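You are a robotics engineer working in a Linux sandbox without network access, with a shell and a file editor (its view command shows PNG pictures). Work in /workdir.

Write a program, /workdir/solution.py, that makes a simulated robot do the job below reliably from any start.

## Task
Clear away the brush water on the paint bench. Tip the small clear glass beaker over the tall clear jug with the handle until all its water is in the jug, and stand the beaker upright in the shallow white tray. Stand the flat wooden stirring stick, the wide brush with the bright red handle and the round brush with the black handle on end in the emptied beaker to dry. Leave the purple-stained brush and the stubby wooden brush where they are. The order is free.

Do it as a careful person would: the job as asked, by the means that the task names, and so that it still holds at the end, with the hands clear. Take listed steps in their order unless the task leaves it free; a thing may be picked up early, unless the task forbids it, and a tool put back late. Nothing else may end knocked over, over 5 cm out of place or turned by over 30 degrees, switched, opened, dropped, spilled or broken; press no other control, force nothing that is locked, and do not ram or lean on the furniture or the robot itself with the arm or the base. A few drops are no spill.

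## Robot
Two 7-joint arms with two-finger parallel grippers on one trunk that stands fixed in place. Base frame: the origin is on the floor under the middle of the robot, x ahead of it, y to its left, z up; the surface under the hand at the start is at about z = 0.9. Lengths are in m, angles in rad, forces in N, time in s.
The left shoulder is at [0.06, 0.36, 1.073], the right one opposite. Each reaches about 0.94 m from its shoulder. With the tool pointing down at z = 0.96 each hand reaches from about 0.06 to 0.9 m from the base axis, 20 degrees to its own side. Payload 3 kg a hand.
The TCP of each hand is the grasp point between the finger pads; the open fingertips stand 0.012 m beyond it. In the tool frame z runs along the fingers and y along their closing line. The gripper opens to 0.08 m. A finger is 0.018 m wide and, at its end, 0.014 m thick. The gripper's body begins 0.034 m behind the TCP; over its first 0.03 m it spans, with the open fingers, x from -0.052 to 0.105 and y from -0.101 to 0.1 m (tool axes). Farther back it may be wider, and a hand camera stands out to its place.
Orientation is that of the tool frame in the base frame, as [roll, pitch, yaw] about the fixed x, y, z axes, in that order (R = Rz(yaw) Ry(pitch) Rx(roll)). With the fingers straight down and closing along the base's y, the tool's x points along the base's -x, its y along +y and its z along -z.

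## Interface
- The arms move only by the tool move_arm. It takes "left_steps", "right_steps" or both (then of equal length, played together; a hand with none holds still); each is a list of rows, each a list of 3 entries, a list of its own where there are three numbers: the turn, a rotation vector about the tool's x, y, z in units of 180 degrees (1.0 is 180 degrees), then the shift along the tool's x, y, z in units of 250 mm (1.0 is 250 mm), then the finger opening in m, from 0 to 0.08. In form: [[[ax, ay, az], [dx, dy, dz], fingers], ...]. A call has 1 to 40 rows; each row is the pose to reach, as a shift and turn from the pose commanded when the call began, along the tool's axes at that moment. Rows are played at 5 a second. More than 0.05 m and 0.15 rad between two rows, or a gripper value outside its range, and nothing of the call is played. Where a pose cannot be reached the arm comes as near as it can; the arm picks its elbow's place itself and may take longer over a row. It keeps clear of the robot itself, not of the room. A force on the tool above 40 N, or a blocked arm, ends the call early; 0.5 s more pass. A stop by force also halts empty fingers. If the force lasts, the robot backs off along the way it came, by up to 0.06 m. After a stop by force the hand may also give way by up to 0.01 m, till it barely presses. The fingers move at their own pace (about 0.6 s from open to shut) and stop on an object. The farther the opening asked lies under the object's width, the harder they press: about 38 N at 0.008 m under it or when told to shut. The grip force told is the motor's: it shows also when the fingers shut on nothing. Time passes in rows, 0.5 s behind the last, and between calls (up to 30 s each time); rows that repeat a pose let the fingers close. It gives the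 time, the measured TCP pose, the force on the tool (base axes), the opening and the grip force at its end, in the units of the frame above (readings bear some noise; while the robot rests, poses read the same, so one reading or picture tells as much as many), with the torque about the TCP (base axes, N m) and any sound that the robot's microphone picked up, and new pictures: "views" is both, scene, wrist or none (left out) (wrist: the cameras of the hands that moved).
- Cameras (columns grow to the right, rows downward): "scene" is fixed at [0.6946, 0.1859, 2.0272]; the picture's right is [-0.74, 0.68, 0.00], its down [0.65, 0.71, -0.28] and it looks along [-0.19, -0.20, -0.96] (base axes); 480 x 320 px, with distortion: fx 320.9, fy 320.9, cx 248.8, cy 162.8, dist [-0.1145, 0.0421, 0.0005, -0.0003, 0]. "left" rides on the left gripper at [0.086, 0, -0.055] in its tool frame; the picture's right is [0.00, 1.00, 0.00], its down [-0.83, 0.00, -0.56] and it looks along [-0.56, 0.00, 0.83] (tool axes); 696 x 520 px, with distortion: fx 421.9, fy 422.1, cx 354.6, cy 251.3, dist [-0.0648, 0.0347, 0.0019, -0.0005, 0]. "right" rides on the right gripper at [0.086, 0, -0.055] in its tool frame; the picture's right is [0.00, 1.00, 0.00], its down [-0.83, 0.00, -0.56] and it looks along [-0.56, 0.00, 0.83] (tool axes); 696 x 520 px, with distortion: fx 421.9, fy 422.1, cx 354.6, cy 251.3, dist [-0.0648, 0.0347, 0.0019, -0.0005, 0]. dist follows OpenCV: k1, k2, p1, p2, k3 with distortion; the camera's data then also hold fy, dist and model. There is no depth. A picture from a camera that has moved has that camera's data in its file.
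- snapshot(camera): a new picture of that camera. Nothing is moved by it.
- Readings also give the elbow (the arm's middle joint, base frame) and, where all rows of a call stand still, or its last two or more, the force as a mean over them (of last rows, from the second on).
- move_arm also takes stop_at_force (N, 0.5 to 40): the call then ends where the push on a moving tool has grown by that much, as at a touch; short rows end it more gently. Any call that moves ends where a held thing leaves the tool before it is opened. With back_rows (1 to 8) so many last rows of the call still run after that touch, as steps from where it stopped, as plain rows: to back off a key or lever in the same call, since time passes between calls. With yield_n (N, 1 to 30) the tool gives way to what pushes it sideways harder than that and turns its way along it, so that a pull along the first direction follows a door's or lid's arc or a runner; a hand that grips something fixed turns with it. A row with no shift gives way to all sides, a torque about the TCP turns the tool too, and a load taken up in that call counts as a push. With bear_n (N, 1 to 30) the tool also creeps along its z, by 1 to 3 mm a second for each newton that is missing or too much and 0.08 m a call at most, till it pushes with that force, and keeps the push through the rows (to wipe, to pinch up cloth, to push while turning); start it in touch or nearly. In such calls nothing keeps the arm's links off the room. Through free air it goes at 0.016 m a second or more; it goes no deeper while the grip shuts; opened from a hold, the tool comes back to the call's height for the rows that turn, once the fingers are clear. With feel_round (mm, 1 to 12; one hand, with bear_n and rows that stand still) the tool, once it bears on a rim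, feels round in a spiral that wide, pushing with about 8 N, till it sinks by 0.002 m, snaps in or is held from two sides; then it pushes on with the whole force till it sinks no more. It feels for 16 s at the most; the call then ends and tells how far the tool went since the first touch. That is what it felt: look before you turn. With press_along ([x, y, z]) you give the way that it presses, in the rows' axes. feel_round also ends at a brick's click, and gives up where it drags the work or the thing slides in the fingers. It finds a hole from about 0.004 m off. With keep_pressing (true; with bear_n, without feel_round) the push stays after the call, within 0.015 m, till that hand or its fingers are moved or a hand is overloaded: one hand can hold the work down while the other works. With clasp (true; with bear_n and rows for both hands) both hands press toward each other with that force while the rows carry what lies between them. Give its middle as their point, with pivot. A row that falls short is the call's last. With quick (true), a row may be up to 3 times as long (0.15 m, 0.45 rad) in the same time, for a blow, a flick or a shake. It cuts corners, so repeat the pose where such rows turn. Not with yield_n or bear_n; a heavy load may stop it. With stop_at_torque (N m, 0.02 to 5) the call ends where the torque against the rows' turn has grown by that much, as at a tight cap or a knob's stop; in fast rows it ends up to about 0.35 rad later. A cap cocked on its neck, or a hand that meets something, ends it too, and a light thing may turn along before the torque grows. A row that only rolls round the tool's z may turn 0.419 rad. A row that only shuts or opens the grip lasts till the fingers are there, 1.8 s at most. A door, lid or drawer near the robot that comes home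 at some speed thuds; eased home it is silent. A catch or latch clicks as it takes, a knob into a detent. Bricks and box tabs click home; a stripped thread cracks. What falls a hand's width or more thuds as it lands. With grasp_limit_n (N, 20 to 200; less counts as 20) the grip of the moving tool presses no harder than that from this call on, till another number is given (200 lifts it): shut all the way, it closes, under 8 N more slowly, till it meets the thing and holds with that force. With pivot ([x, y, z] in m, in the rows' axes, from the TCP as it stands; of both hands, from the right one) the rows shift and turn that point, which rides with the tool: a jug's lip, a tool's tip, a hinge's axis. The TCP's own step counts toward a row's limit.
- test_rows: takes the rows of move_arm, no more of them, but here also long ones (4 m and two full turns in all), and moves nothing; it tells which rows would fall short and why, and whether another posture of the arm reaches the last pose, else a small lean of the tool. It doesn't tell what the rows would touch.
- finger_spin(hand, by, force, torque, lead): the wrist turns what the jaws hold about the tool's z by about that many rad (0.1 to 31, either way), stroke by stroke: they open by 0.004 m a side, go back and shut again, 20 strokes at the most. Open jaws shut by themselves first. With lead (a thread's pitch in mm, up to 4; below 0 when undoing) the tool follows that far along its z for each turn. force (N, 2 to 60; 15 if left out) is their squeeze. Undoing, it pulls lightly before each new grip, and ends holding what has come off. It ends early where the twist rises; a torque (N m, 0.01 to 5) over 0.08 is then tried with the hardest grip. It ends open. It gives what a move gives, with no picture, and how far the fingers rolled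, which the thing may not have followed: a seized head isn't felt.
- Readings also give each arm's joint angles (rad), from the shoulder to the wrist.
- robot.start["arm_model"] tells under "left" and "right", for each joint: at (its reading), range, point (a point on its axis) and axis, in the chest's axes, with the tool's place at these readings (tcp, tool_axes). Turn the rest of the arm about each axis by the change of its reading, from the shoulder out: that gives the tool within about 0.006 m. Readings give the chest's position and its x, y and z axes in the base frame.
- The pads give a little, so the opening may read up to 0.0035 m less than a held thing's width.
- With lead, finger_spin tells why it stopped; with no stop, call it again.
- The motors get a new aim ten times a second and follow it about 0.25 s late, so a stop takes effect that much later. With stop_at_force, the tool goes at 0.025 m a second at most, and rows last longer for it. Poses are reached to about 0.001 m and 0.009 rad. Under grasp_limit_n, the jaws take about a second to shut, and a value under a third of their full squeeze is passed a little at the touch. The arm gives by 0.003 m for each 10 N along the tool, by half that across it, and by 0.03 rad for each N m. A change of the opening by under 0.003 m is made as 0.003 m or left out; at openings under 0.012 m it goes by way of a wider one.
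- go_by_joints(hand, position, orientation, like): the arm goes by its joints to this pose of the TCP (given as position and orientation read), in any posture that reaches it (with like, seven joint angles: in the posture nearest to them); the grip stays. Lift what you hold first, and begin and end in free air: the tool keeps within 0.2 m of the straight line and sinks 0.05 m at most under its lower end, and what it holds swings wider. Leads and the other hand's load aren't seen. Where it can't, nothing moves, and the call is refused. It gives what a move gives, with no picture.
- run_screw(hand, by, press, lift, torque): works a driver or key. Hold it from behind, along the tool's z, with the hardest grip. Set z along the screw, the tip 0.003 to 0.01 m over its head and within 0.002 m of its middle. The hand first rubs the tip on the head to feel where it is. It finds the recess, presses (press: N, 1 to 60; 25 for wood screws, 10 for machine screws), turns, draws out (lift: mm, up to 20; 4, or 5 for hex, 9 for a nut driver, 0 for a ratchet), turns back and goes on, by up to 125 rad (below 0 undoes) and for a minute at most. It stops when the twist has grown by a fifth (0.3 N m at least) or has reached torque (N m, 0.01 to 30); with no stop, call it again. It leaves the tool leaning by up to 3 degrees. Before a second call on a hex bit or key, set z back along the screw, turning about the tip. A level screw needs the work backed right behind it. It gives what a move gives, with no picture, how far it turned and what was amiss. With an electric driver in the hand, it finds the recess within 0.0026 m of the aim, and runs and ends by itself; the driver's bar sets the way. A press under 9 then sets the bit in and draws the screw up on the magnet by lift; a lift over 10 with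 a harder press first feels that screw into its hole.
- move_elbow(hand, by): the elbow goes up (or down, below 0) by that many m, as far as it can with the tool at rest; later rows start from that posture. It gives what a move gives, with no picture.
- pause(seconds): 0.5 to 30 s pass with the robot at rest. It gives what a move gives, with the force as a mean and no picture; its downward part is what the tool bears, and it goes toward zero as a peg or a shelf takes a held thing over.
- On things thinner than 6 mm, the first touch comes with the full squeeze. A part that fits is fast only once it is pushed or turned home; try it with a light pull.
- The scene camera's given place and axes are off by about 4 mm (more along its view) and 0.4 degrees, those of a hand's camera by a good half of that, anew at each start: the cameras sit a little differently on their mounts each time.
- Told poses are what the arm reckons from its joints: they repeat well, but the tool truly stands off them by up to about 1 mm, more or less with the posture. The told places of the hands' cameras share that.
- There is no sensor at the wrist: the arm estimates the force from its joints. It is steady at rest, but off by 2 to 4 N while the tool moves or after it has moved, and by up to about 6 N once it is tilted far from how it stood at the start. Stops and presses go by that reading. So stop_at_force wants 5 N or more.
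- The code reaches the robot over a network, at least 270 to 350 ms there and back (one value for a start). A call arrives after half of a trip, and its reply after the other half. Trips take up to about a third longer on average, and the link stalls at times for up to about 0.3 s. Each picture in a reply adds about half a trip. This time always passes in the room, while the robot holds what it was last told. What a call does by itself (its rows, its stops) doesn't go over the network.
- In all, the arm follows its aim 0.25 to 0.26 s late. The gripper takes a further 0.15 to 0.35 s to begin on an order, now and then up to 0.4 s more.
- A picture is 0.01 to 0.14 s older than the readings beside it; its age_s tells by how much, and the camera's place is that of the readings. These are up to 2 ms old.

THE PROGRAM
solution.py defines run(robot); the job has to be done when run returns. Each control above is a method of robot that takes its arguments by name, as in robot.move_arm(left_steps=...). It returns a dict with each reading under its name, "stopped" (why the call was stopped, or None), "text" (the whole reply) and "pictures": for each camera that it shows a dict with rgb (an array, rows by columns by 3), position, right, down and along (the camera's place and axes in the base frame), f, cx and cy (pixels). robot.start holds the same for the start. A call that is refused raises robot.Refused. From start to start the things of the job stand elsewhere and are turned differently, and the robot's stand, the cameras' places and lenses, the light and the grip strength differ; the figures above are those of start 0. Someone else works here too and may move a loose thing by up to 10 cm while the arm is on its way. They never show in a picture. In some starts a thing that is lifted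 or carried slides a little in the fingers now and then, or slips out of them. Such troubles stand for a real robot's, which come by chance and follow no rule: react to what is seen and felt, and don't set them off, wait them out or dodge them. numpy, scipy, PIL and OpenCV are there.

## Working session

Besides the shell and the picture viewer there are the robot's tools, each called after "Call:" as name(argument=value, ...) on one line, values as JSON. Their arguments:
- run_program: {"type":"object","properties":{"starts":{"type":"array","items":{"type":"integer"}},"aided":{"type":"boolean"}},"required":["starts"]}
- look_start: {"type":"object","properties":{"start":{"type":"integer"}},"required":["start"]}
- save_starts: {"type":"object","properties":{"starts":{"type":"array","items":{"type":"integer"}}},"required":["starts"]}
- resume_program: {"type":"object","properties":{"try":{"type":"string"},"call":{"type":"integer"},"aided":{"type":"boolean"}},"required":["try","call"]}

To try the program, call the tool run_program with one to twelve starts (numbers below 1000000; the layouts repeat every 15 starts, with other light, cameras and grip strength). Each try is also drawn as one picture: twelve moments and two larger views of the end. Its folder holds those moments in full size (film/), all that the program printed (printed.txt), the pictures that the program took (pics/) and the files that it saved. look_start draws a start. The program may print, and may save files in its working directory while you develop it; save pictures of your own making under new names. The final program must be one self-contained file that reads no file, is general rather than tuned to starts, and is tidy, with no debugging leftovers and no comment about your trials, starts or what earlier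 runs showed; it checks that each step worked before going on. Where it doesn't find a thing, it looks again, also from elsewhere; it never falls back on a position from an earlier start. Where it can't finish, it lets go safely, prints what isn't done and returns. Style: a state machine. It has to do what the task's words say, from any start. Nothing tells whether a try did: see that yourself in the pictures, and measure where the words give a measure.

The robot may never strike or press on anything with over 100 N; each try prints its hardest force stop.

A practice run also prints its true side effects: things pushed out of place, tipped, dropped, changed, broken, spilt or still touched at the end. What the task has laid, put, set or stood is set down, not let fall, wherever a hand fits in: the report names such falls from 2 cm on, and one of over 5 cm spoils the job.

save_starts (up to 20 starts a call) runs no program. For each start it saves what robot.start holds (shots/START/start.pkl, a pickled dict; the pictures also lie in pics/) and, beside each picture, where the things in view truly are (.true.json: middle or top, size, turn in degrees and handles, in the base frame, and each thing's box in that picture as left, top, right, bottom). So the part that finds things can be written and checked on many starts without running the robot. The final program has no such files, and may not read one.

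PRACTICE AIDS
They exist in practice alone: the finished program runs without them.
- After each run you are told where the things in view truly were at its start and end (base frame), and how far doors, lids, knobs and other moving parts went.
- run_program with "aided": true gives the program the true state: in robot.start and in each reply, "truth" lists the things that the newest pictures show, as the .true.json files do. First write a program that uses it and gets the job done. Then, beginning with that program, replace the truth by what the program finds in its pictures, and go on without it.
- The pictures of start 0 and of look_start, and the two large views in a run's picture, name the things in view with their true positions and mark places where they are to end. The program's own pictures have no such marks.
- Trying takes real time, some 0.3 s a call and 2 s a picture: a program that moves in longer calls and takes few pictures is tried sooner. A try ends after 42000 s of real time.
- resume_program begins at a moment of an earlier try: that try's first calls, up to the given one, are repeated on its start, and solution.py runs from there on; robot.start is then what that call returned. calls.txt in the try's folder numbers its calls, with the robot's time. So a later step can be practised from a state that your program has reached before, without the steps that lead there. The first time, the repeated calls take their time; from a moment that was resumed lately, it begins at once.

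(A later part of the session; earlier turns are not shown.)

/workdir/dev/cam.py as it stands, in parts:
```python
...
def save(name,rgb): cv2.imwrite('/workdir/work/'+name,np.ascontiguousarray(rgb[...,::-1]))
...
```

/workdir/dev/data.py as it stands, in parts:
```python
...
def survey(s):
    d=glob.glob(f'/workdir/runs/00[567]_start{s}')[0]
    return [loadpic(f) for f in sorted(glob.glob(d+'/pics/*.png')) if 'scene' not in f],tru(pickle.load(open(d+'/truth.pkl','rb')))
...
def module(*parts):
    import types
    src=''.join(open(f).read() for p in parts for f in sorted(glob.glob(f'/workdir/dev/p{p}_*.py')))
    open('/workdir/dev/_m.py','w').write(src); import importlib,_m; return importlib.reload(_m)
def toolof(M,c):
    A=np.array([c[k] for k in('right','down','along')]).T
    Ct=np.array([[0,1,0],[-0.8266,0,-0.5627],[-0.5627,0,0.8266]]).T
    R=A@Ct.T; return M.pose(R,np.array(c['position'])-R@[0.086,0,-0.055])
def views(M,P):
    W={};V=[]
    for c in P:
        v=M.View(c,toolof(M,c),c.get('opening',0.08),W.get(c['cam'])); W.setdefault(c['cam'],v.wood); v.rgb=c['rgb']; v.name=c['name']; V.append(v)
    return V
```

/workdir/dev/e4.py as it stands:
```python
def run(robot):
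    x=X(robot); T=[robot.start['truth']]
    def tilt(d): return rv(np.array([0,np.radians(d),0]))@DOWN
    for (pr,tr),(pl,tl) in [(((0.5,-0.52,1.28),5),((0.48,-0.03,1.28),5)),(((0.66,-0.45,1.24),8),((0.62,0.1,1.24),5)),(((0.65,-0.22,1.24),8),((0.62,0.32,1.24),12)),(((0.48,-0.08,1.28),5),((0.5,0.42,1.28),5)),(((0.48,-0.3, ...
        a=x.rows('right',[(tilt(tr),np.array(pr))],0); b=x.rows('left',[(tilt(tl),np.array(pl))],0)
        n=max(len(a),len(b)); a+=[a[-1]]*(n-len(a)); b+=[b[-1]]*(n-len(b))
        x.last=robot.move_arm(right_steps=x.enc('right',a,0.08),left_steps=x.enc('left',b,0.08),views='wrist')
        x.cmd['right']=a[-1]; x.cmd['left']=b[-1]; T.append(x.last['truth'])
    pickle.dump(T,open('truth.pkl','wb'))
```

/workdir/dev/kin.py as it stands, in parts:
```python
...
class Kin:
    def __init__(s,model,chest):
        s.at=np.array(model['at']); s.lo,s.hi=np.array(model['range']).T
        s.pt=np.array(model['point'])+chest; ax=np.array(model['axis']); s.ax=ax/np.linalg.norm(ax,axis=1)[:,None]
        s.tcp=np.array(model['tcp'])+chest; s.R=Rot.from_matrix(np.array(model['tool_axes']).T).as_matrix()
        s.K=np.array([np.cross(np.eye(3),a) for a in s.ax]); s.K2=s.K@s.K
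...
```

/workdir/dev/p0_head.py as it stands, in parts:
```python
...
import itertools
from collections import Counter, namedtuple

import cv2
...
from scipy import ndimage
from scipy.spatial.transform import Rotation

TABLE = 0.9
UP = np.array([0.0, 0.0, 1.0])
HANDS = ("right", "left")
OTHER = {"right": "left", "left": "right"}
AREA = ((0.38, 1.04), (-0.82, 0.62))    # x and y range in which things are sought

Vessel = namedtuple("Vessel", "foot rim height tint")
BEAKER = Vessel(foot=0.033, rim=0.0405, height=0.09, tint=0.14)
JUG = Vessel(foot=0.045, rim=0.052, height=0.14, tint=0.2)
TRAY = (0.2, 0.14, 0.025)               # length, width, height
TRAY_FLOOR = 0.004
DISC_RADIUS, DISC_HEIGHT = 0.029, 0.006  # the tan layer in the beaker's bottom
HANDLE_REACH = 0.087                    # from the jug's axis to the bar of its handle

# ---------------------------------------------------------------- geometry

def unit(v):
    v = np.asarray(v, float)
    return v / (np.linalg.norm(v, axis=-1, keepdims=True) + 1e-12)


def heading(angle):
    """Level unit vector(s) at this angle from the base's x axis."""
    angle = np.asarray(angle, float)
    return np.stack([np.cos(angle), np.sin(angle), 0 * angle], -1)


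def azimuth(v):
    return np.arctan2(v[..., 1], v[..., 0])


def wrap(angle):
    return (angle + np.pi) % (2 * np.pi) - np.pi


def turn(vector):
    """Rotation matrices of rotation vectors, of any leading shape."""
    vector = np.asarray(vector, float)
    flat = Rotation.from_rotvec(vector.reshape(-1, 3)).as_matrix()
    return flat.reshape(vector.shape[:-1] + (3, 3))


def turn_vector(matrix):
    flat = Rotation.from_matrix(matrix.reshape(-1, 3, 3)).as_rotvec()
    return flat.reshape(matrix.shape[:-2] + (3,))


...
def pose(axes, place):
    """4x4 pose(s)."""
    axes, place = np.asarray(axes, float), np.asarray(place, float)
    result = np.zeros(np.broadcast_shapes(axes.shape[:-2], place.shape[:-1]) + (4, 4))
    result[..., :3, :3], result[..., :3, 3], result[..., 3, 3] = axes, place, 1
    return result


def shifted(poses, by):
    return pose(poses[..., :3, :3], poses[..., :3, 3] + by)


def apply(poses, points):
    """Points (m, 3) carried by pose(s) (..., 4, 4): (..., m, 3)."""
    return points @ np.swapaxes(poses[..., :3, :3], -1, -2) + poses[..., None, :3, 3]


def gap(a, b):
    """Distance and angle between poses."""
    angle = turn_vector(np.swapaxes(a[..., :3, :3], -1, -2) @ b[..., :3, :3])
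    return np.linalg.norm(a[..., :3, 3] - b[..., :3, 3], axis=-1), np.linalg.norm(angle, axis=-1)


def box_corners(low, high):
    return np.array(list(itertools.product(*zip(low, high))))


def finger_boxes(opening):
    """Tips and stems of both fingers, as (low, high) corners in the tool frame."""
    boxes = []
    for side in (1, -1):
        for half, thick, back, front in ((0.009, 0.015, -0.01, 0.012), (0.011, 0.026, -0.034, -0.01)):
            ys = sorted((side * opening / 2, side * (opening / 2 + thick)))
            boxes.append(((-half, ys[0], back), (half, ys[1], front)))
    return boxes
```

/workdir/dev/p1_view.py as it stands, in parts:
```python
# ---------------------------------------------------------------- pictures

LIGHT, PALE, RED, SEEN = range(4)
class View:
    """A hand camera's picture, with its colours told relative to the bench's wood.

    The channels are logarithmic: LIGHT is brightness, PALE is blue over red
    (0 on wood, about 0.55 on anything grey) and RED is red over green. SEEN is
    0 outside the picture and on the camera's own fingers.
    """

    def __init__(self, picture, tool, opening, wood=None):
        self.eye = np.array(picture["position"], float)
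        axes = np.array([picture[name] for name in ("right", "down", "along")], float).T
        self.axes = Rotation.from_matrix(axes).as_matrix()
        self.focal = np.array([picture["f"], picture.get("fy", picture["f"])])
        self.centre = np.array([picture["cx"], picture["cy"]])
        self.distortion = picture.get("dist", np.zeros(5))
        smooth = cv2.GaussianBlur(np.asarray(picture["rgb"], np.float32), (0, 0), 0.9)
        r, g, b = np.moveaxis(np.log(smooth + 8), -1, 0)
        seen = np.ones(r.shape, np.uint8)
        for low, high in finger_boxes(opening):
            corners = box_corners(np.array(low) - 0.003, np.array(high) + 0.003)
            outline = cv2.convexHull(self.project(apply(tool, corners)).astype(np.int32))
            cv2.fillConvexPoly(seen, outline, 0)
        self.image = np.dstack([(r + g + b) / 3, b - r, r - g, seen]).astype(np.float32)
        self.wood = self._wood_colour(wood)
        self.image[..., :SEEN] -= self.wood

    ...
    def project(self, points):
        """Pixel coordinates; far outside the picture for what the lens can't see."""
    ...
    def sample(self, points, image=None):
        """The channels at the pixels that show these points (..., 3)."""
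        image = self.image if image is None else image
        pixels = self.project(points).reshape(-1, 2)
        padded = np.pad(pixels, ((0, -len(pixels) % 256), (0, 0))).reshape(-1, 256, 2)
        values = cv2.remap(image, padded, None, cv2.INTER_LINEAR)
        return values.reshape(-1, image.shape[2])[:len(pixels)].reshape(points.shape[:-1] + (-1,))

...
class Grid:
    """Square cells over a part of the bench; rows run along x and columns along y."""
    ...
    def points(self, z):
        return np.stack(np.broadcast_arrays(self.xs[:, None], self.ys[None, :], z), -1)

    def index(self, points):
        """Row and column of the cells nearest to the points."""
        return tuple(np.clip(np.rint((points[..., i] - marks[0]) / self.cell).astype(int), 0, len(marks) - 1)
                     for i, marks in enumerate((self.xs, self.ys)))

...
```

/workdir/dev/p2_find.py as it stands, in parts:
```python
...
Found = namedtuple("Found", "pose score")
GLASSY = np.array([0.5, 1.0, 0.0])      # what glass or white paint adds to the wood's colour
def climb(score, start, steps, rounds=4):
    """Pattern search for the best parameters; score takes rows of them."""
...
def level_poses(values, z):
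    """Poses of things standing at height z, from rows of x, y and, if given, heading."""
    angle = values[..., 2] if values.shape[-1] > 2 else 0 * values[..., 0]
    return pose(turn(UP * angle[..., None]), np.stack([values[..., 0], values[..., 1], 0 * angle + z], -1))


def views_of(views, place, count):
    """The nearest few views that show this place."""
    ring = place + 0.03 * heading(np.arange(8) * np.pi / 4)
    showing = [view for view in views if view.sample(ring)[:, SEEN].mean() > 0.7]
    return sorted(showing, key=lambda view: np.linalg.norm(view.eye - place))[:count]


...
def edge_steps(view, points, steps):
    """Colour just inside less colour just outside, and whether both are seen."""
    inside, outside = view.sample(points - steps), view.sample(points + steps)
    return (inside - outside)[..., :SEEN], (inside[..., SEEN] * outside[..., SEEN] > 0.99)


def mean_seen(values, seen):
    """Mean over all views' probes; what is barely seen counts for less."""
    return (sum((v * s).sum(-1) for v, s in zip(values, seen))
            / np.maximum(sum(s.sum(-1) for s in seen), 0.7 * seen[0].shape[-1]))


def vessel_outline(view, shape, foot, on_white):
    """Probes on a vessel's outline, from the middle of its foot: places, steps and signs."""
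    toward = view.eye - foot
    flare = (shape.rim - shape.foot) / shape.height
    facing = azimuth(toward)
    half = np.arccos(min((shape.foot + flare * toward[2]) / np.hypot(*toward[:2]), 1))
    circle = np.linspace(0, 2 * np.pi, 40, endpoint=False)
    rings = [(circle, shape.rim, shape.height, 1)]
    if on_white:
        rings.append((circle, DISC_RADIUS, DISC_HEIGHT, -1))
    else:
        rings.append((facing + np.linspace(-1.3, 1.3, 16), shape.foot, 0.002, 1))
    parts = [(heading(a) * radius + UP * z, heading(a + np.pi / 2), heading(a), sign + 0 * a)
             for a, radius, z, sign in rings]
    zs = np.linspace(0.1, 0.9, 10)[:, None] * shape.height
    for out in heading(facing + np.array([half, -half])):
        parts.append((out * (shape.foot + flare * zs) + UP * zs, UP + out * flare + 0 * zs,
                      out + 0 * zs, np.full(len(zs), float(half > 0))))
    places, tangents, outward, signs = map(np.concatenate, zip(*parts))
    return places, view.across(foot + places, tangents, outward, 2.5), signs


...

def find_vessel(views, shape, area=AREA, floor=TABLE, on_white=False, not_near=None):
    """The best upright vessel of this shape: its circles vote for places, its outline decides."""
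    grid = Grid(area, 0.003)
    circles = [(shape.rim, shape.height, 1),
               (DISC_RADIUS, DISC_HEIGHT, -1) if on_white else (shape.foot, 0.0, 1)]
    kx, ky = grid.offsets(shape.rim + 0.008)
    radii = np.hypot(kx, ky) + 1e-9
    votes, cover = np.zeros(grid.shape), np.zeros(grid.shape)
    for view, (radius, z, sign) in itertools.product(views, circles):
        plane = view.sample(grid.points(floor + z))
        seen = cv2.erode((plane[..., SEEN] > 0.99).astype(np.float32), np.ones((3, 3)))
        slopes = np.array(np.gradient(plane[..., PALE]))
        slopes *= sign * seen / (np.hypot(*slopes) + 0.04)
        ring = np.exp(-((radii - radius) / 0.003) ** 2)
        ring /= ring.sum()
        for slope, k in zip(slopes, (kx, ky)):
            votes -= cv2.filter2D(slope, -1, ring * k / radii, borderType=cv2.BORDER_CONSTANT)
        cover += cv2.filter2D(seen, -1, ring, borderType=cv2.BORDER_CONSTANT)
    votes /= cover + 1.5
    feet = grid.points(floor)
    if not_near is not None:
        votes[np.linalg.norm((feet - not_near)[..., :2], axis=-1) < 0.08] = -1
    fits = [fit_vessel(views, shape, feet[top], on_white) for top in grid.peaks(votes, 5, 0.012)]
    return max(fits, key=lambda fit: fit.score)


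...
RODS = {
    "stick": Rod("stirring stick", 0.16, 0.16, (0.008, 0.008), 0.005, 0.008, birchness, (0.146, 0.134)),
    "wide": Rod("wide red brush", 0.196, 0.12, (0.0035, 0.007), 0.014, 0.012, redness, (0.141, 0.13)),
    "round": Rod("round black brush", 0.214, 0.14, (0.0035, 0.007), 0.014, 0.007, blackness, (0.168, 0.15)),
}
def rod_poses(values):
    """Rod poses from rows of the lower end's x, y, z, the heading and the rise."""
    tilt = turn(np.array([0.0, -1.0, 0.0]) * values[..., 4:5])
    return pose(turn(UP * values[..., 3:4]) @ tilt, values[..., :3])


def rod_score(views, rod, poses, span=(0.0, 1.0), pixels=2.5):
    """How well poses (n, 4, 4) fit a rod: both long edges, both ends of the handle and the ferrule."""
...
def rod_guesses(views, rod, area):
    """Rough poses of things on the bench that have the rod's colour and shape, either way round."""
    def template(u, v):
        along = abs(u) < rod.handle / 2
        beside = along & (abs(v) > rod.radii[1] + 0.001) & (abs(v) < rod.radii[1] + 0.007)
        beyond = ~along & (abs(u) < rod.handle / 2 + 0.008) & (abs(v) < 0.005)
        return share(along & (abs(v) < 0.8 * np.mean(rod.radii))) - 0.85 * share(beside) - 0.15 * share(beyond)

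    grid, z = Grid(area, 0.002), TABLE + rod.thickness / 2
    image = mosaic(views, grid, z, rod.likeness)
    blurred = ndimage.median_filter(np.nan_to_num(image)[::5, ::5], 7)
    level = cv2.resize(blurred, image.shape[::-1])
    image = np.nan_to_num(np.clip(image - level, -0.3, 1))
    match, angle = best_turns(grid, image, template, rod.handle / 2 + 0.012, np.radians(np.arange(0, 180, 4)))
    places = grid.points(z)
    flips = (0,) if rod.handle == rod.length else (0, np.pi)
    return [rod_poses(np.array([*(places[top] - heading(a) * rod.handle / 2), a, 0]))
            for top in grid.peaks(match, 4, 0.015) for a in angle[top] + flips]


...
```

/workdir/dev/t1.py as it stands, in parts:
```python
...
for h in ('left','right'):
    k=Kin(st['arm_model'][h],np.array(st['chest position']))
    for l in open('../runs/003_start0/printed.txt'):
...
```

View /workdir/work/a.png

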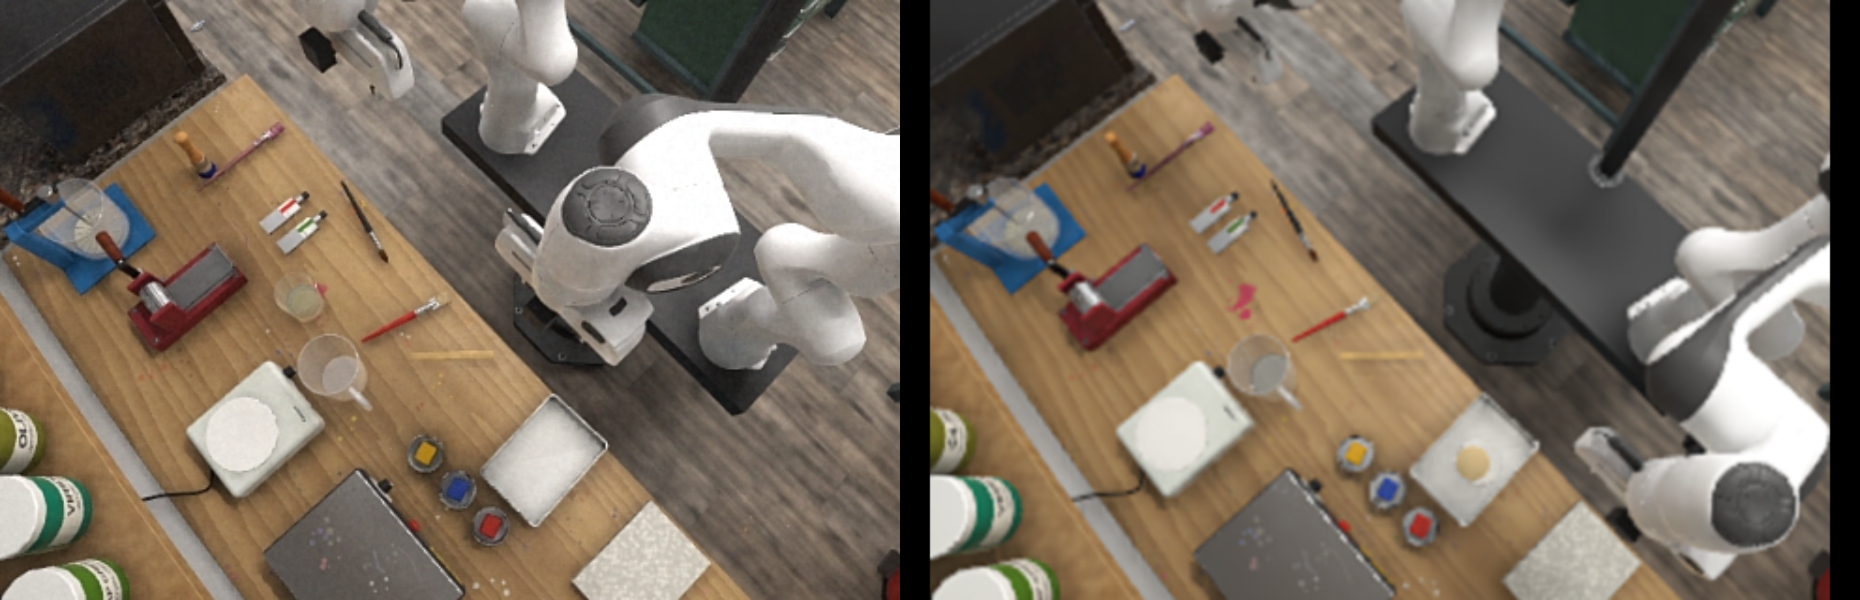

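```bash
cd /workdir/dev; python3 - <<'E'
s=open('p0_head.py').read()
s=s.replace("from scipy.spatial.transform import Rotation","from scipy.spatial import cKDTree\nfrom scipy.spatial.transform import Rotation")
s=s.replace("from collections import Counter, namedtuple","from collections import Counter, namedtuple\nfrom enum import Enum, auto")
s=s.replace('''AREA = ((0.38, 1.04), (-0.82, 0.62))    # x and y range in which things are sought
''','''AREA = ((0.38, 1.04), (-0.82, 0.62))    # x and y range in which things are sought
SHOULDERS = {"right": np.array([0.06, -0.36, 1.073]), "left": np.array([0.06, 0.36, 1.073])}
WIDE_OPEN, AJAR = 0.08, 0.034           # finger openings
''')
s=s.replace('''TRAY = (0.2''','''BEAKER_WALL, BEAKER_FLOOR = 0.0025, 0.004
TRAY = (0.2''')
s=s.replace('''

# ---------------------------------------------------------------- geometry
''','''

class Trouble(Exception):
    """A step did not go as planned."""


# ---------------------------------------------------------------- geometry
''')
s=s.replace('''def shifted(poses, by):
    return pose(poses[..., :3, :3], poses[..., :3, 3] + by)
''','''def upright(places, angles=0.0):
    """Pose(s) of things that stand at these places with these headings."""
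    return pose(turn(UP * np.asarray(angles)[..., None]), places)


def shifted(poses, by):
    return pose(poses[..., :3, :3], poses[..., :3, 3] + by)
''')
s=s.replace('''def box_corners(low, high):''','''def level_distance(a, b):
    return np.linalg.norm((a - b)[..., :2], axis=-1)


def resample(poses, step, swing):
    """The path after its first pose, in steps of at most this length and angle."""
    parts = []
    for a, b in zip(poses, poses[1:]):
        distance, angle = gap(a, b)
        count = max(int(np.ceil(max(distance / step, angle / swing))), 1)
        shares = np.arange(1, count + 1)[:, None] / count
        twist = turn_vector(a[:3, :3].T @ b[:3, :3])
        parts.append(pose(a[:3, :3] @ turn(shares * twist), a[:3, 3] + shares * (b - a)[:3, 3]))
    return np.concatenate(parts)


def combinations(*values):
    """Every choice of one from each list, as one array per list."""
    return [grid.ravel() for grid in np.meshgrid(*values, indexing="ij")]


def box_corners(low, high):''')
s=s.replace('''    return boxes

''','''    return boxes


def hand_boxes(opening):
    """The fingers, the gripper's body, the box on its back, the camera and the last link."""
    return finger_boxes(opening) + [
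        ((-0.024, -0.103, -0.06), (0.024, 0.103, -0.034)),
        ((-0.032, -0.103, -0.1), (0.032, 0.103, -0.06)),
        ((-0.055, -0.018, -0.08), (0.0, 0.018, -0.04)),
        ((0.0, -0.021, -0.087), (0.112, 0.021, -0.038)),
        ((-0.08, -0.05, -0.16), (0.08, 0.05, -0.1))]

''')
open('p0_head.py','w').write(s)

s=open('p1_view.py').read()
s=s.replace('''    0 outside the picture and on the camera's own fingers.
    """

    def __init__(self, picture, tool, opening, wood=None):''','''    0 outside the picture and behind the solids given, which are the robot's parts.
    """

    def __init__(self, picture, solids, wood=None):''')
s=s.replace('''        for low, high in finger_boxes(opening):
            corners = box_corners(np.array(low) - 0.003, np.array(high) + 0.003)
            outline = cv2.convexHull(self.project(apply(tool, corners)).astype(np.int32))
            cv2.fillConvexPoly(seen, outline, 0)
''','''        for corners in solids:
            if ((corners - self.eye) @ self.axes[:, 2]).min() > 0.01:
                cv2.fillConvexPoly(seen, cv2.convexHull(self.project(corners).astype(np.int32)), 0)
''')
open('p1_view.py','w').write(s)

s=open('data.py').read()
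s=s.replace("v=M.View(c,toolof(M,c),c.get('opening',0.08),W.get(c['cam']))","v=M.View(c,[M.apply(toolof(M,c),M.box_corners(np.array(l)-.003,np.array(h)+.003)) for l,h in M.finger_boxes(c.get('opening',0.08))],W.get(c['cam']))")
open('data.py','w').write(s)

s=open('p2_find.py').read()
a=s.index('def vessel_outline'); b=s.index('def find_vessel')
s=s[:a]+'''def vessel_outline(view, shape, vessel, by_disc):
    """Probes on the outline of a vessel at this pose: places and steps in its own frame, and signs."""
    axes = vessel[:3, :3]
    toward = (view.eye - vessel[:3, 3]) @ axes
    flare = (shape.rim - shape.foot) / shape.height
    facing = azimuth(toward)
    half = np.arccos(np.clip((shape.foot + flare * toward[2]) / np.hypot(*toward[:2]), -1, 1))
    circle = np.linspace(0, 2 * np.pi, 40, endpoint=False)
    rings = [(circle, shape.rim, shape.height, 1)]
    if by_disc:
        rings.append((circle, DISC_RADIUS, DISC_HEIGHT, -1))
    else:
        rings.append((facing + np.linspace(-1.3, 1.3, 16), shape.foot, 0.002, 1))
    parts = [(heading(a) * radius + UP * z, heading(a + np.pi / 2), heading(a), sign + 0 * a)
             for a, radius, z, sign in rings]
    zs = np.linspace(0.1, 0.9, 10)[:, None] * shape.height
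    for out in heading(facing + np.array([half, -half])):
        parts.append((out * (shape.foot + flare * zs) + UP * zs, UP + out * flare + 0 * zs,
                      out + 0 * zs, np.full(len(zs), float(half > 0))))
    places, tangents, outward, signs = map(np.concatenate, zip(*parts))
    return places, view.across(apply(vessel, places), tangents @ axes.T, outward @ axes.T, 2.5), signs


def vessel_judge(views, shape, vessel, by_disc, blur=1.0):
    """A function that tells how well poses near this one fit the vessel's outline."""
    outlines = [vessel_outline(view, shape, vessel, by_disc) for view in views]

    def score(poses):
        values, seen = [], []
        for view, (places, steps, signs) in zip(views, outlines):
            step, both = edge_steps(view, apply(poses, places), steps * blur)
            values.append(np.tanh(np.where(signs < 0, -step[..., PALE], step @ GLASSY) / shape.tint))
            seen.append(both & (signs != 0))
        return mean_seen(values, seen)

    return score


def fit_vessel(views, shape, foot, by_disc):
    views = views_of(views, foot + UP * shape.height / 2, 5)
    if not views:
        return Found(upright(foot), 0.0)
    score = vessel_judge(views, shape, upright(foot), by_disc)
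    best, value = climb(lambda values: score(level_poses(values, foot[2])), foot[:2], (0.003, 0.003))
    return Found(level_poses(best, foot[2]), value)


'''+s[b:]
s=s.replace('on_white','by_disc')
s=s.replace('''    return pose(turn(UP * angle[..., None]), np.stack([values[..., 0], values[..., 1], 0 * angle + z], -1))''','''    return upright(np.stack([values[..., 0], values[..., 1], 0 * angle + z], -1), angle)''')
s=s.replace('''    places = grid.points(z)
    flips =''','''    places = grid.points(z)
    match[np.min([level_distance(places, shoulder) for shoulder in SHOULDERS.values()], 0) > 0.9] = -1
    flips =''')
s=s.rstrip()+'''


def find_standing_rod(views, rod, foot):
    """The best rod of this kind that stands in the beaker at this place."""
    views = views_of(views, foot + UP * BEAKER.height, 4)
    if not views:
        return Found(upright(foot), 0.0)

    def poses(values):
        """From rows of the x and y at which the rod meets the floor and passes the rim."""
        level = np.zeros((len(values), 1))
        tips = foot + np.hstack([values[:, :2], level + BEAKER_FLOOR + 0.002])
        along = unit(foot + np.hstack([values[:, 2:], level + BEAKER.height]) - tips)
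        return rod_poses(np.column_stack([tips, azimuth(along), np.arcsin(along[:, 2])]))

    def score(values, pixels=2.5):
        outside = np.maximum(np.hypot(*values[:, :2].T) - BEAKER.foot, np.hypot(*values[:, 2:].T) - BEAKER.rim)
        return rod_score(views, rod, poses(values), pixels=pixels) - 100 * np.maximum(outside, 0)

    tip, across, lean, over = combinations((0.013, 0.026), np.radians(np.arange(-100, 101, 20)),
                                           np.radians(np.arange(0, 360, 6)), (0.022, 0.032))
    guesses = np.hstack([-heading(lean + across)[:, :2] * tip[:, None], heading(lean)[:, :2] * over[:, None]])
    fits = [climb(score, guess, (0.003,) * 4, 3) for guess in guesses[np.argsort(-score(guesses, 5))[:4]]]
    best, value = max(fits, key=lambda fit: fit[1])
    return Found(poses(best[None])[0], value)


def fit_held(views, name, tool, grip):
    """The pose of a held thing, which may have slid and turned between the pads."""
    held = np.linalg.inv(grip)
    lengthwise = held[:3, 2 if name == "beaker" else 0]
    crosswise = np.cross((0.0, 1.0, 0.0), lengthwise)

    def poses(values):
        slide = values[:, :1] * lengthwise + values[:, 1:2] * crosswise
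        return tool @ pose(turn(np.array([0.0, 1.0, 0.0]) * values[:, 2:]), slide * (1, 0, 1)) @ held

    def judge(about, blur):
        if name == "beaker":
            score = vessel_judge(views, BEAKER, poses(about[None])[0], True, blur)
        else:
            def score(rods):
                return rod_score(views, RODS[name], rods, pixels=2.5 * blur)
        return lambda values: score(poses(values)) - np.linalg.norm(values * (2, 8, 0.15), axis=1)

    guesses = np.column_stack(combinations(np.arange(-8, 9) * 0.004, (0.0,), np.arange(-24, 25) * 0.03))
    rough = guesses[np.argmax(judge(np.zeros(3), 2.4)(guesses))]
    best, value = climb(judge(rough, 1.0), rough, (0.002, 0.002, 0.02), 3)
    return Found(poses(best[None])[0], value)


'''
open('p2_find.py','w').write(s)
E
cat > p3_bench.py <<'E'
# ---------------------------------------------------------------- the bench

def balls(points, radii):
    """Rows of x, y, z and radius."""
    return np.concatenate([points, np.broadcast_to(radii, points.shape[:-1])[..., None]], -1)


def carried(poses, solid):
    return balls(apply(poses, solid[:, :3]), solid[:, 3])


def line(a, b, spacing=0.008):
    return np.linspace(a, b, int(np.linalg.norm(np.subtract(b, a)) / spacing) + 2)


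def vessel_solid(shape):
    shares, angles = combinations(np.linspace(0, 1, int(shape.height / 0.02) + 2),
                                  np.arange(0, 2 * np.pi, 0.01 / shape.rim))
    radii = shape.foot + (shape.rim - shape.foot) * shares - 0.001
    zs = 0.002 + shares * (shape.height - 0.004)
    return balls(heading(angles) * radii[:, None] + UP * zs[:, None], 0.002)


def jug_solid():
    corners = [(JUG.rim, 0, 0.125), (HANDLE_REACH, 0, 0.12), (HANDLE_REACH, 0, 0.04), (JUG.foot, 0, 0.035)]
    handle = np.concatenate([line(a, b) for a, b in zip(corners, corners[1:])])
    return np.concatenate([vessel_solid(JUG), balls(handle, 0.01)])


def tray_solid():
    corners = np.array([(1, 1, 0), (1, -1, 0), (-1, -1, 0), (-1, 1, 0)]) * (np.array(TRAY) / 2 - 0.003)
    outline = np.concatenate([line(a, b) for a, b in zip(corners, np.roll(corners, 1, 0))])
    return balls(np.concatenate([outline + UP * z for z in (0.008, TRAY[2] - 0.003)]), 0.003)


def rod_solid(rod):
    marks = line(rod.radii[0], rod.length - rod.head, 0.006)
    return balls(marks[:, None] * (1.0, 0, 0), np.interp(marks, (0, rod.handle, rod.length), (*rod.radii, rod.head)))


SOLIDS = {"beaker": vessel_solid(BEAKER), "jug": jug_solid(), "tray": tray_solid(),
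          **{name: rod_solid(rod) for name, rod in RODS.items()}}


class Bench:
    """Where the things of the job were last seen, and how high everything else may reach.

    Space counts as empty where bare wood has been seen through it.
    """

    LEVELS = np.arange(0.004, 0.17, 0.008)

    def __init__(self):
        self.places = {}
        self.grid = Grid(AREA, 0.005)
        self.seen_through = np.zeros(self.LEVELS.shape + self.grid.shape, int)
        self.footprints = np.zeros(self.grid.shape, bool)
        self.heights = np.zeros(self.grid.shape)
        self.bare = np.zeros(self.grid.shape, bool)

    def carve(self, views):
        for view in views:
            light, pale, red, seen = np.moveaxis(view.image, -1, 0)
            wood = (abs(pale) < 0.17) & (abs(red) < 0.1) & (light > -0.6) & (light < 0.4) & (seen > 0)
            wood = cv2.morphologyEx(wood.astype(np.float32), cv2.MORPH_OPEN, np.ones((5, 5)))[..., None]
            for counts, level in zip(self.seen_through, self.LEVELS):
                counts += view.sample(self.grid.points(TABLE + level), wood)[..., 0] > 0.5
        for name in self.places:
            self.footprints |= self.footprint(name)
        empty = (self.seen_through >= 2) | self.footprints
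        front = np.argmax(empty[0].mean(1) > 0.6)
        self.heights = np.cumprod(~empty, 0).sum(0) * (self.LEVELS[1] - self.LEVELS[0])
        self.heights[:front + 2] = 0
        self.bare = empty[0]
        self.bare[:front + 2] = False

    def footprint(self, name):
        rows, columns = self.grid.index(carried(self.places[name], SOLIDS[name]))
        cells = np.zeros(self.grid.shape, np.uint8)
        cv2.fillConvexPoly(cells, cv2.convexHull(np.column_stack([columns, rows]).astype(np.int32)), 1)
        return cv2.dilate(cells, np.ones((5, 5))) > 0

    def elbow_room(self, without):
        """For every cell, the distance to the nearest thing or edge of the bench."""
        free = ndimage.binary_closing(self.bare, iterations=2)
        for name in self.places.keys() - {without}:
            free &= ~self.footprint(name)
        return ndimage.distance_transform_edt(free) * self.grid.cell

    def obstacles(self, *without):
        solids = [carried(place, SOLIDS[name]) for name, place in self.places.items() if name not in without]
        return np.concatenate(solids + [np.zeros((1, 4))])

    def depth_in_clutter(self, solid):
        """How far each ball may dip into the things that have no model."""
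        heights = self.heights[self.grid.index(solid)]
        return np.where(heights > 0, np.maximum(TABLE + heights + solid[..., 3] - solid[..., 2], 0), 0)

    def in_tray(self, points, margin=0.0):
        if "tray" not in self.places:
            return np.zeros(points.shape[:-1], bool)
        local = (points - self.places["tray"][:3, 3]) @ self.places["tray"][:3, :3]
        return (abs(local[..., :2]) < np.array(TRAY[:2]) / 2 - margin).all(-1)

    def floor(self, points):
        return TABLE + TRAY_FLOOR * self.in_tray(points)

    def beaker_in_tray(self):
        return "beaker" in self.places and bool(self.in_tray(self.places["beaker"][:3, 3], BEAKER.foot))

    def standing(self):
        """The rods that stand in the beaker."""
        return [name for name in RODS if name in self.places and self.places[name][2, 0] > 0.6]


E
cat > p4_arm.py <<'E'
# ---------------------------------------------------------------- the robot

EYE = pose(np.array([[0.0, 1.0, 0.0], [-0.8266, 0.0, -0.5627], [-0.5627, 0.0, 0.8266]]).T, (0.086, 0.0, -0.055))
HAND_BALLS = np.array([(0, y, -0.066, 0.048) for y in (-0.075, -0.025, 0.025, 0.075)] + [
    (0, -0.03, -0.01, 0.035), (0, 0.03, -0.01, 0.035), (0.088, 0, -0.062, 0.04), (0, 0, -0.13, 0.08)])


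class Arm:
    """An arm's kinematics. Everything takes arrays of postures or of tool poses."""

    REST = np.array([0.1, 0.1, 0.0, 1.6, 0.0, 1.2, -0.8])
    STIFFNESS = np.array([0.3, 0.2, 0.5, 0.15, 0.2, 0.15, 0.03])
    NEAR_LIMIT = 0.4

    def __init__(self, start, hand):
        model = start["arm_model"][hand]
        chest = pose(np.transpose(start["chest axes"]), start["chest position"])
        self.zero = np.array(model["at"])
        self.points = apply(chest, np.array(model["point"]))
        self.axes = unit(np.array(model["axis"]) @ chest[:3, :3].T)
        self.crosses = np.cross(np.eye(3), self.axes[:, None])
        self.tool = chest @ pose(Rotation.from_matrix(np.transpose(model["tool_axes"])).as_matrix(), model["tcp"])
        self.low, self.high = np.transpose(model["range"]) + [[0.08], [-0.08]]
        self.low[3], self.high[5] = 0.65, 2.6    # neither stretched out nor folded onto the forearm

    def chain(self, postures):
        """The tool's pose, and each joint's place and axis."""
        angles = (postures - self.zero)[..., None, None]
        turns = np.eye(3) + np.sin(angles) * self.crosses + (1 - np.cos(angles)) * (self.crosses @ self.crosses)
        axes, origin = np.broadcast_to(np.eye(3), postures.shape[:-1] + (3, 3)), 0.0
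        places, directions = [], []
        for i in range(7):
            places.append(axes @ self.points[i] + origin)
            directions.append(axes @ self.axes[i])
            axes = axes @ turns[..., i, :, :]
            origin = places[-1] - axes @ self.points[i]
        return pose(axes, origin) @ self.tool, np.stack(places, -2), np.stack(directions, -2)

    def tools(self, postures):
        return self.chain(postures)[0]

    def links(self, postures):
        """Balls round the upper arm, the forearm and the wrist."""
        tools, places, _ = self.chain(postures)
        shoulder, elbow, wrist = (places[..., i, :] for i in (1, 3, 4))
        head = tools[..., :3, 3] - 0.21 * tools[..., :3, 2]
        centres = [shoulder + (elbow - shoulder) * s for s in (0.0, 0.35, 0.7)]
        centres += [elbow + (wrist - elbow) * s for s in (0.0, 0.25, 0.5, 0.75, 1.0)] + [head]
        return balls(np.stack(centres, -2), (0.1, 0.08, 0.08, 0.095, 0.075, 0.08, 0.09, 0.09, 0.065))

    def solid(self, postures):
        return np.concatenate([self.links(postures), carried(self.tools(postures), HAND_BALLS)], -2)

    def _overshoot(self, postures):
        return postures - np.clip(postures, self.low + self.NEAR_LIMIT, self.high - self.NEAR_LIMIT)

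    def strain(self, postures):
        return (self.STIFFNESS * (postures - self.REST) ** 2 + 15 * self._overshoot(postures) ** 2).sum(-1)

    def nudge(self, postures, targets, relax=0.0):
        """One step toward the targets; with relax, the spare freedom goes to easing the strain."""
        tools, places, axes = self.chain(postures)
        twist = turn_vector(targets[..., :3, :3] @ np.swapaxes(tools[..., :3, :3], -1, -2))
        error = np.concatenate([(targets - tools)[..., :3, 3], 0.3 * twist], -1)[..., None]
        columns = np.concatenate([np.cross(axes, tools[..., None, :3, 3] - places), 0.3 * axes], -1)
        jacobian = np.swapaxes(columns, -1, -2)
        slope = self.STIFFNESS * (postures - self.REST) + 15 * self._overshoot(postures)
        drift = -relax * np.clip(slope, -1.5, 1.5)[..., None]
        step = drift + columns @ np.linalg.solve(jacobian @ columns + 2e-4 * np.eye(6), error - jacobian @ drift)
        return postures + step[..., 0] / np.maximum(abs(step).max(-2) / 0.6, 1)

    def reaches(self, postures, targets):
        distance, angle = gap(self.tools(postures), targets)
        return (distance < 0.002) & (angle < 0.01) & ((postures >= self.low) & (postures <= self.high)).all(-1)

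    def solve(self, targets):
        """For each tool pose (n, 4, 4), the least strained posture that was found for it."""
        postures = np.tile(self.REST, (len(targets), 3, 1))
        postures[:, :, 4] = (0.0, -1.5, 1.5)
        targets = targets[:, None]
        for i in range(30):
            postures = self.nudge(postures, targets, 0.2 if i < 26 else 0.0)
            if i < 12:
                postures[..., 6] = self.REST[6] + wrap(postures[..., 6] - self.REST[6])
            postures = np.clip(postures, self.low - (i < 12) * np.eye(7)[6], self.high + (i < 12) * np.eye(7)[6])
        cost = self.strain(postures) + 1e3 * ~self.reaches(postures, targets)
        return postures[np.arange(len(postures)), cost.argmin(1)]

    def follow(self, postures, paths):
        """The postures that rows along the paths (n, m, 4, 4) lead through, and whether they get to the end."""
        trail = np.zeros(paths.shape[:2] + (7,)) + np.reshape(postures, (-1, 1, 7))
        going = np.arange(len(paths))
        for i in range(paths.shape[1]):
            postures, targets = trail[going, max(i - 1, 0)], paths[going, i]
            for _ in range(3):
                postures = self.nudge(postures, targets)
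            trail[going, i] = postures
            going = going[self.reaches(postures, targets)]
            if not len(going):
                break
        return trail, np.isin(np.arange(len(paths)), going)


class Rig:
    """The robot's controls, in terms of tool poses and postures."""

    def __init__(self, robot):
        self.robot, self.reading = robot, robot.start
        self.arms = {hand: Arm(robot.start, hand) for hand in HANDS}
        self.openings = dict.fromkeys(HANDS, WIDE_OPEN)
        self.wood = {}

    def tool(self, hand):
        axes = Rotation.from_euler("xyz", self.reading[f"{hand}_orientation"]).as_matrix()
        return pose(axes, self.reading[f"{hand}_position"])

    def posture(self, hand):
        return np.array(self.reading[f"{hand}_joint angles"])

    def width(self, hand):
        return self.reading[f"{hand}_gripper_width"]

    def _command(self, control, **arguments):
        try:
            self.reading = getattr(self.robot, control)(**arguments)
        except self.robot.Refused as refusal:
            raise Trouble(f"{control} was refused: {refusal}") from None
        return self.reading["stopped"]

    def _play(self, hand, poses, **options):
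        relative = np.linalg.inv(self.tool(hand)) @ poses
        turns, shifts = turn_vector(relative[:, :3, :3]) / np.pi, relative[:, :3, 3] / 0.25
        rows = [[t.tolist(), s.tolist(), self.openings[hand]] for t, s in zip(turns, shifts)]
        return self._command("move_arm", **{f"{hand}_steps": rows}, **options)

    def _expect(self, hand, target, stopped):
        distance, angle = gap(self.tool(hand), target)
        if stopped or distance > 0.008 or angle > 0.06:
            raise Trouble(f"the {hand} hand did not get there: {stopped or 'it fell short'}")

    def glide(self, hand, poses, step=0.025, swing=0.1):
        """Moves the tool through these poses."""
        rows = resample([self.tool(hand), *poses], step, swing)
        for part in np.array_split(rows, np.ceil(len(rows) / min(39, 2.8 // swing))):
            self._expect(hand, part[-1], self._play(hand, np.concatenate([part, part[-1:]])))

    def feel(self, hand, poses, step, force=6):
        """Moves the tool through these poses until it meets something; tells whether it did."""
        rows = resample([self.tool(hand), *poses], step, 0.04)
        for part in np.array_split(rows, np.ceil(len(rows) / 40)):
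            stopped = self._play(hand, part, stop_at_force=force)
            if stopped and "force" in stopped:
                return True
            self._expect(hand, part[-1], stopped)
        return False

    def swing(self, hand, postures):
        """Moves the arm by its joints through these postures."""
        for goal in postures:
            start = self.posture(hand)
            for like in np.linspace(start, goal, int(abs(goal - start).max() / 1.3) + 2)[1:]:
                tool = self.arms[hand].tools(like)
                angles = Rotation.from_matrix(tool[:3, :3]).as_euler("xyz")
                self._expect(hand, tool, self._command("go_by_joints", hand=hand, position=tool[:3, 3].tolist(),
                                                       orientation=angles.tolist(), like=like.tolist()))

    def fingers(self, hand, opening):
        """Opens or shuts the fingers and tells how far apart they end."""
        if opening != self.openings[hand]:
            self.openings[hand] = opening
            self._play(hand, np.array([self.tool(hand)] * 4))
        return self.width(hand)

    def look(self, hand):
        """A new picture of this hand's camera."""
        other = OTHER[hand]
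        solids = [apply(self.tool(side), box_corners(np.subtract(low, 0.003), np.add(high, 0.003)))
                  for side, boxes in ((hand, finger_boxes), (other, hand_boxes))
                  for low, high in boxes(self.width(side))]
        solids += [box_corners(ball[:3] - 0.7 * ball[3], ball[:3] + 0.7 * ball[3])
                   for ball in self.arms[other].links(self.posture(other))]
        view = View(self.robot.snapshot(camera=hand)["pictures"][hand], solids, self.wood.get(hand))
        self.wood.setdefault(hand, view.wood)
        return view


E
cat > t7.py <<'E'
from data import *; import time,sys,pickle; from cam import save
M=module(0,1,2,3,4); np.set_printoptions(precision=2,suppress=True,linewidth=200)
st=pickle.load(open('/workdir/shots/0/start.pkl','rb')); rng=np.random.default_rng(0)
for h in M.HANDS:
    A=M.Arm(st,h); q=np.clip(A.REST+rng.normal(size=(1000,7))*[.5,.5,.4,.5,1,.8,1.6],A.low+.1,A.high-.1); T=A.tools(q)
    t=time.time(); s=A.solve(T); print(h,time.time()-t,A.reaches(s,T).mean(),np.mean(A.strain(s)<=A.strain(q)+.05))
ims=[]
for s in (15,16,18,20,24,26):
    P,T=survey(s); V=views(M,P); B=M.Bench()
    B.places={'beaker':M.upright(np.r_[T['beaker'],.9]),'jug':M.upright(np.r_[T['jug'],.9],T['handle']),'tray':M.upright(np.r_[T['tray'][0],.9],T['tray'][1])}
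    for k,r in M.RODS.items(): B.places[k]=M.upright(np.r_[T[k][0],.905]-M.heading(T[k][1])*r.length/2,T[k][1])
    t=time.time(); B.carve(V); print(time.time()-t)
    im=cv2.applyColorMap(np.clip(B.heights/.17*255,0,255).astype(np.uint8),cv2.COLORMAP_JET)[...,::-1].copy(); im[B.heights==0]=60; im[B.bare]=200; im[B.footprints]=255
    ims.append(cv2.resize(im,None,fx=3,fy=3,interpolation=0)[::-1,::-1])
save('a.png',np.vstack([np.hstack(ims[i:i+2]) for i in range(0,6,2)]))
E
python3 t7.py
```

```text
right 0.4804563522338867 0.997 0.978
left 0.46085309982299805 0.999 0.976
0.43582797050476074
0.42487025260925293
0.6808145046234131
0.4314455986022949
0.42135024070739746
0.4542675018310547
```

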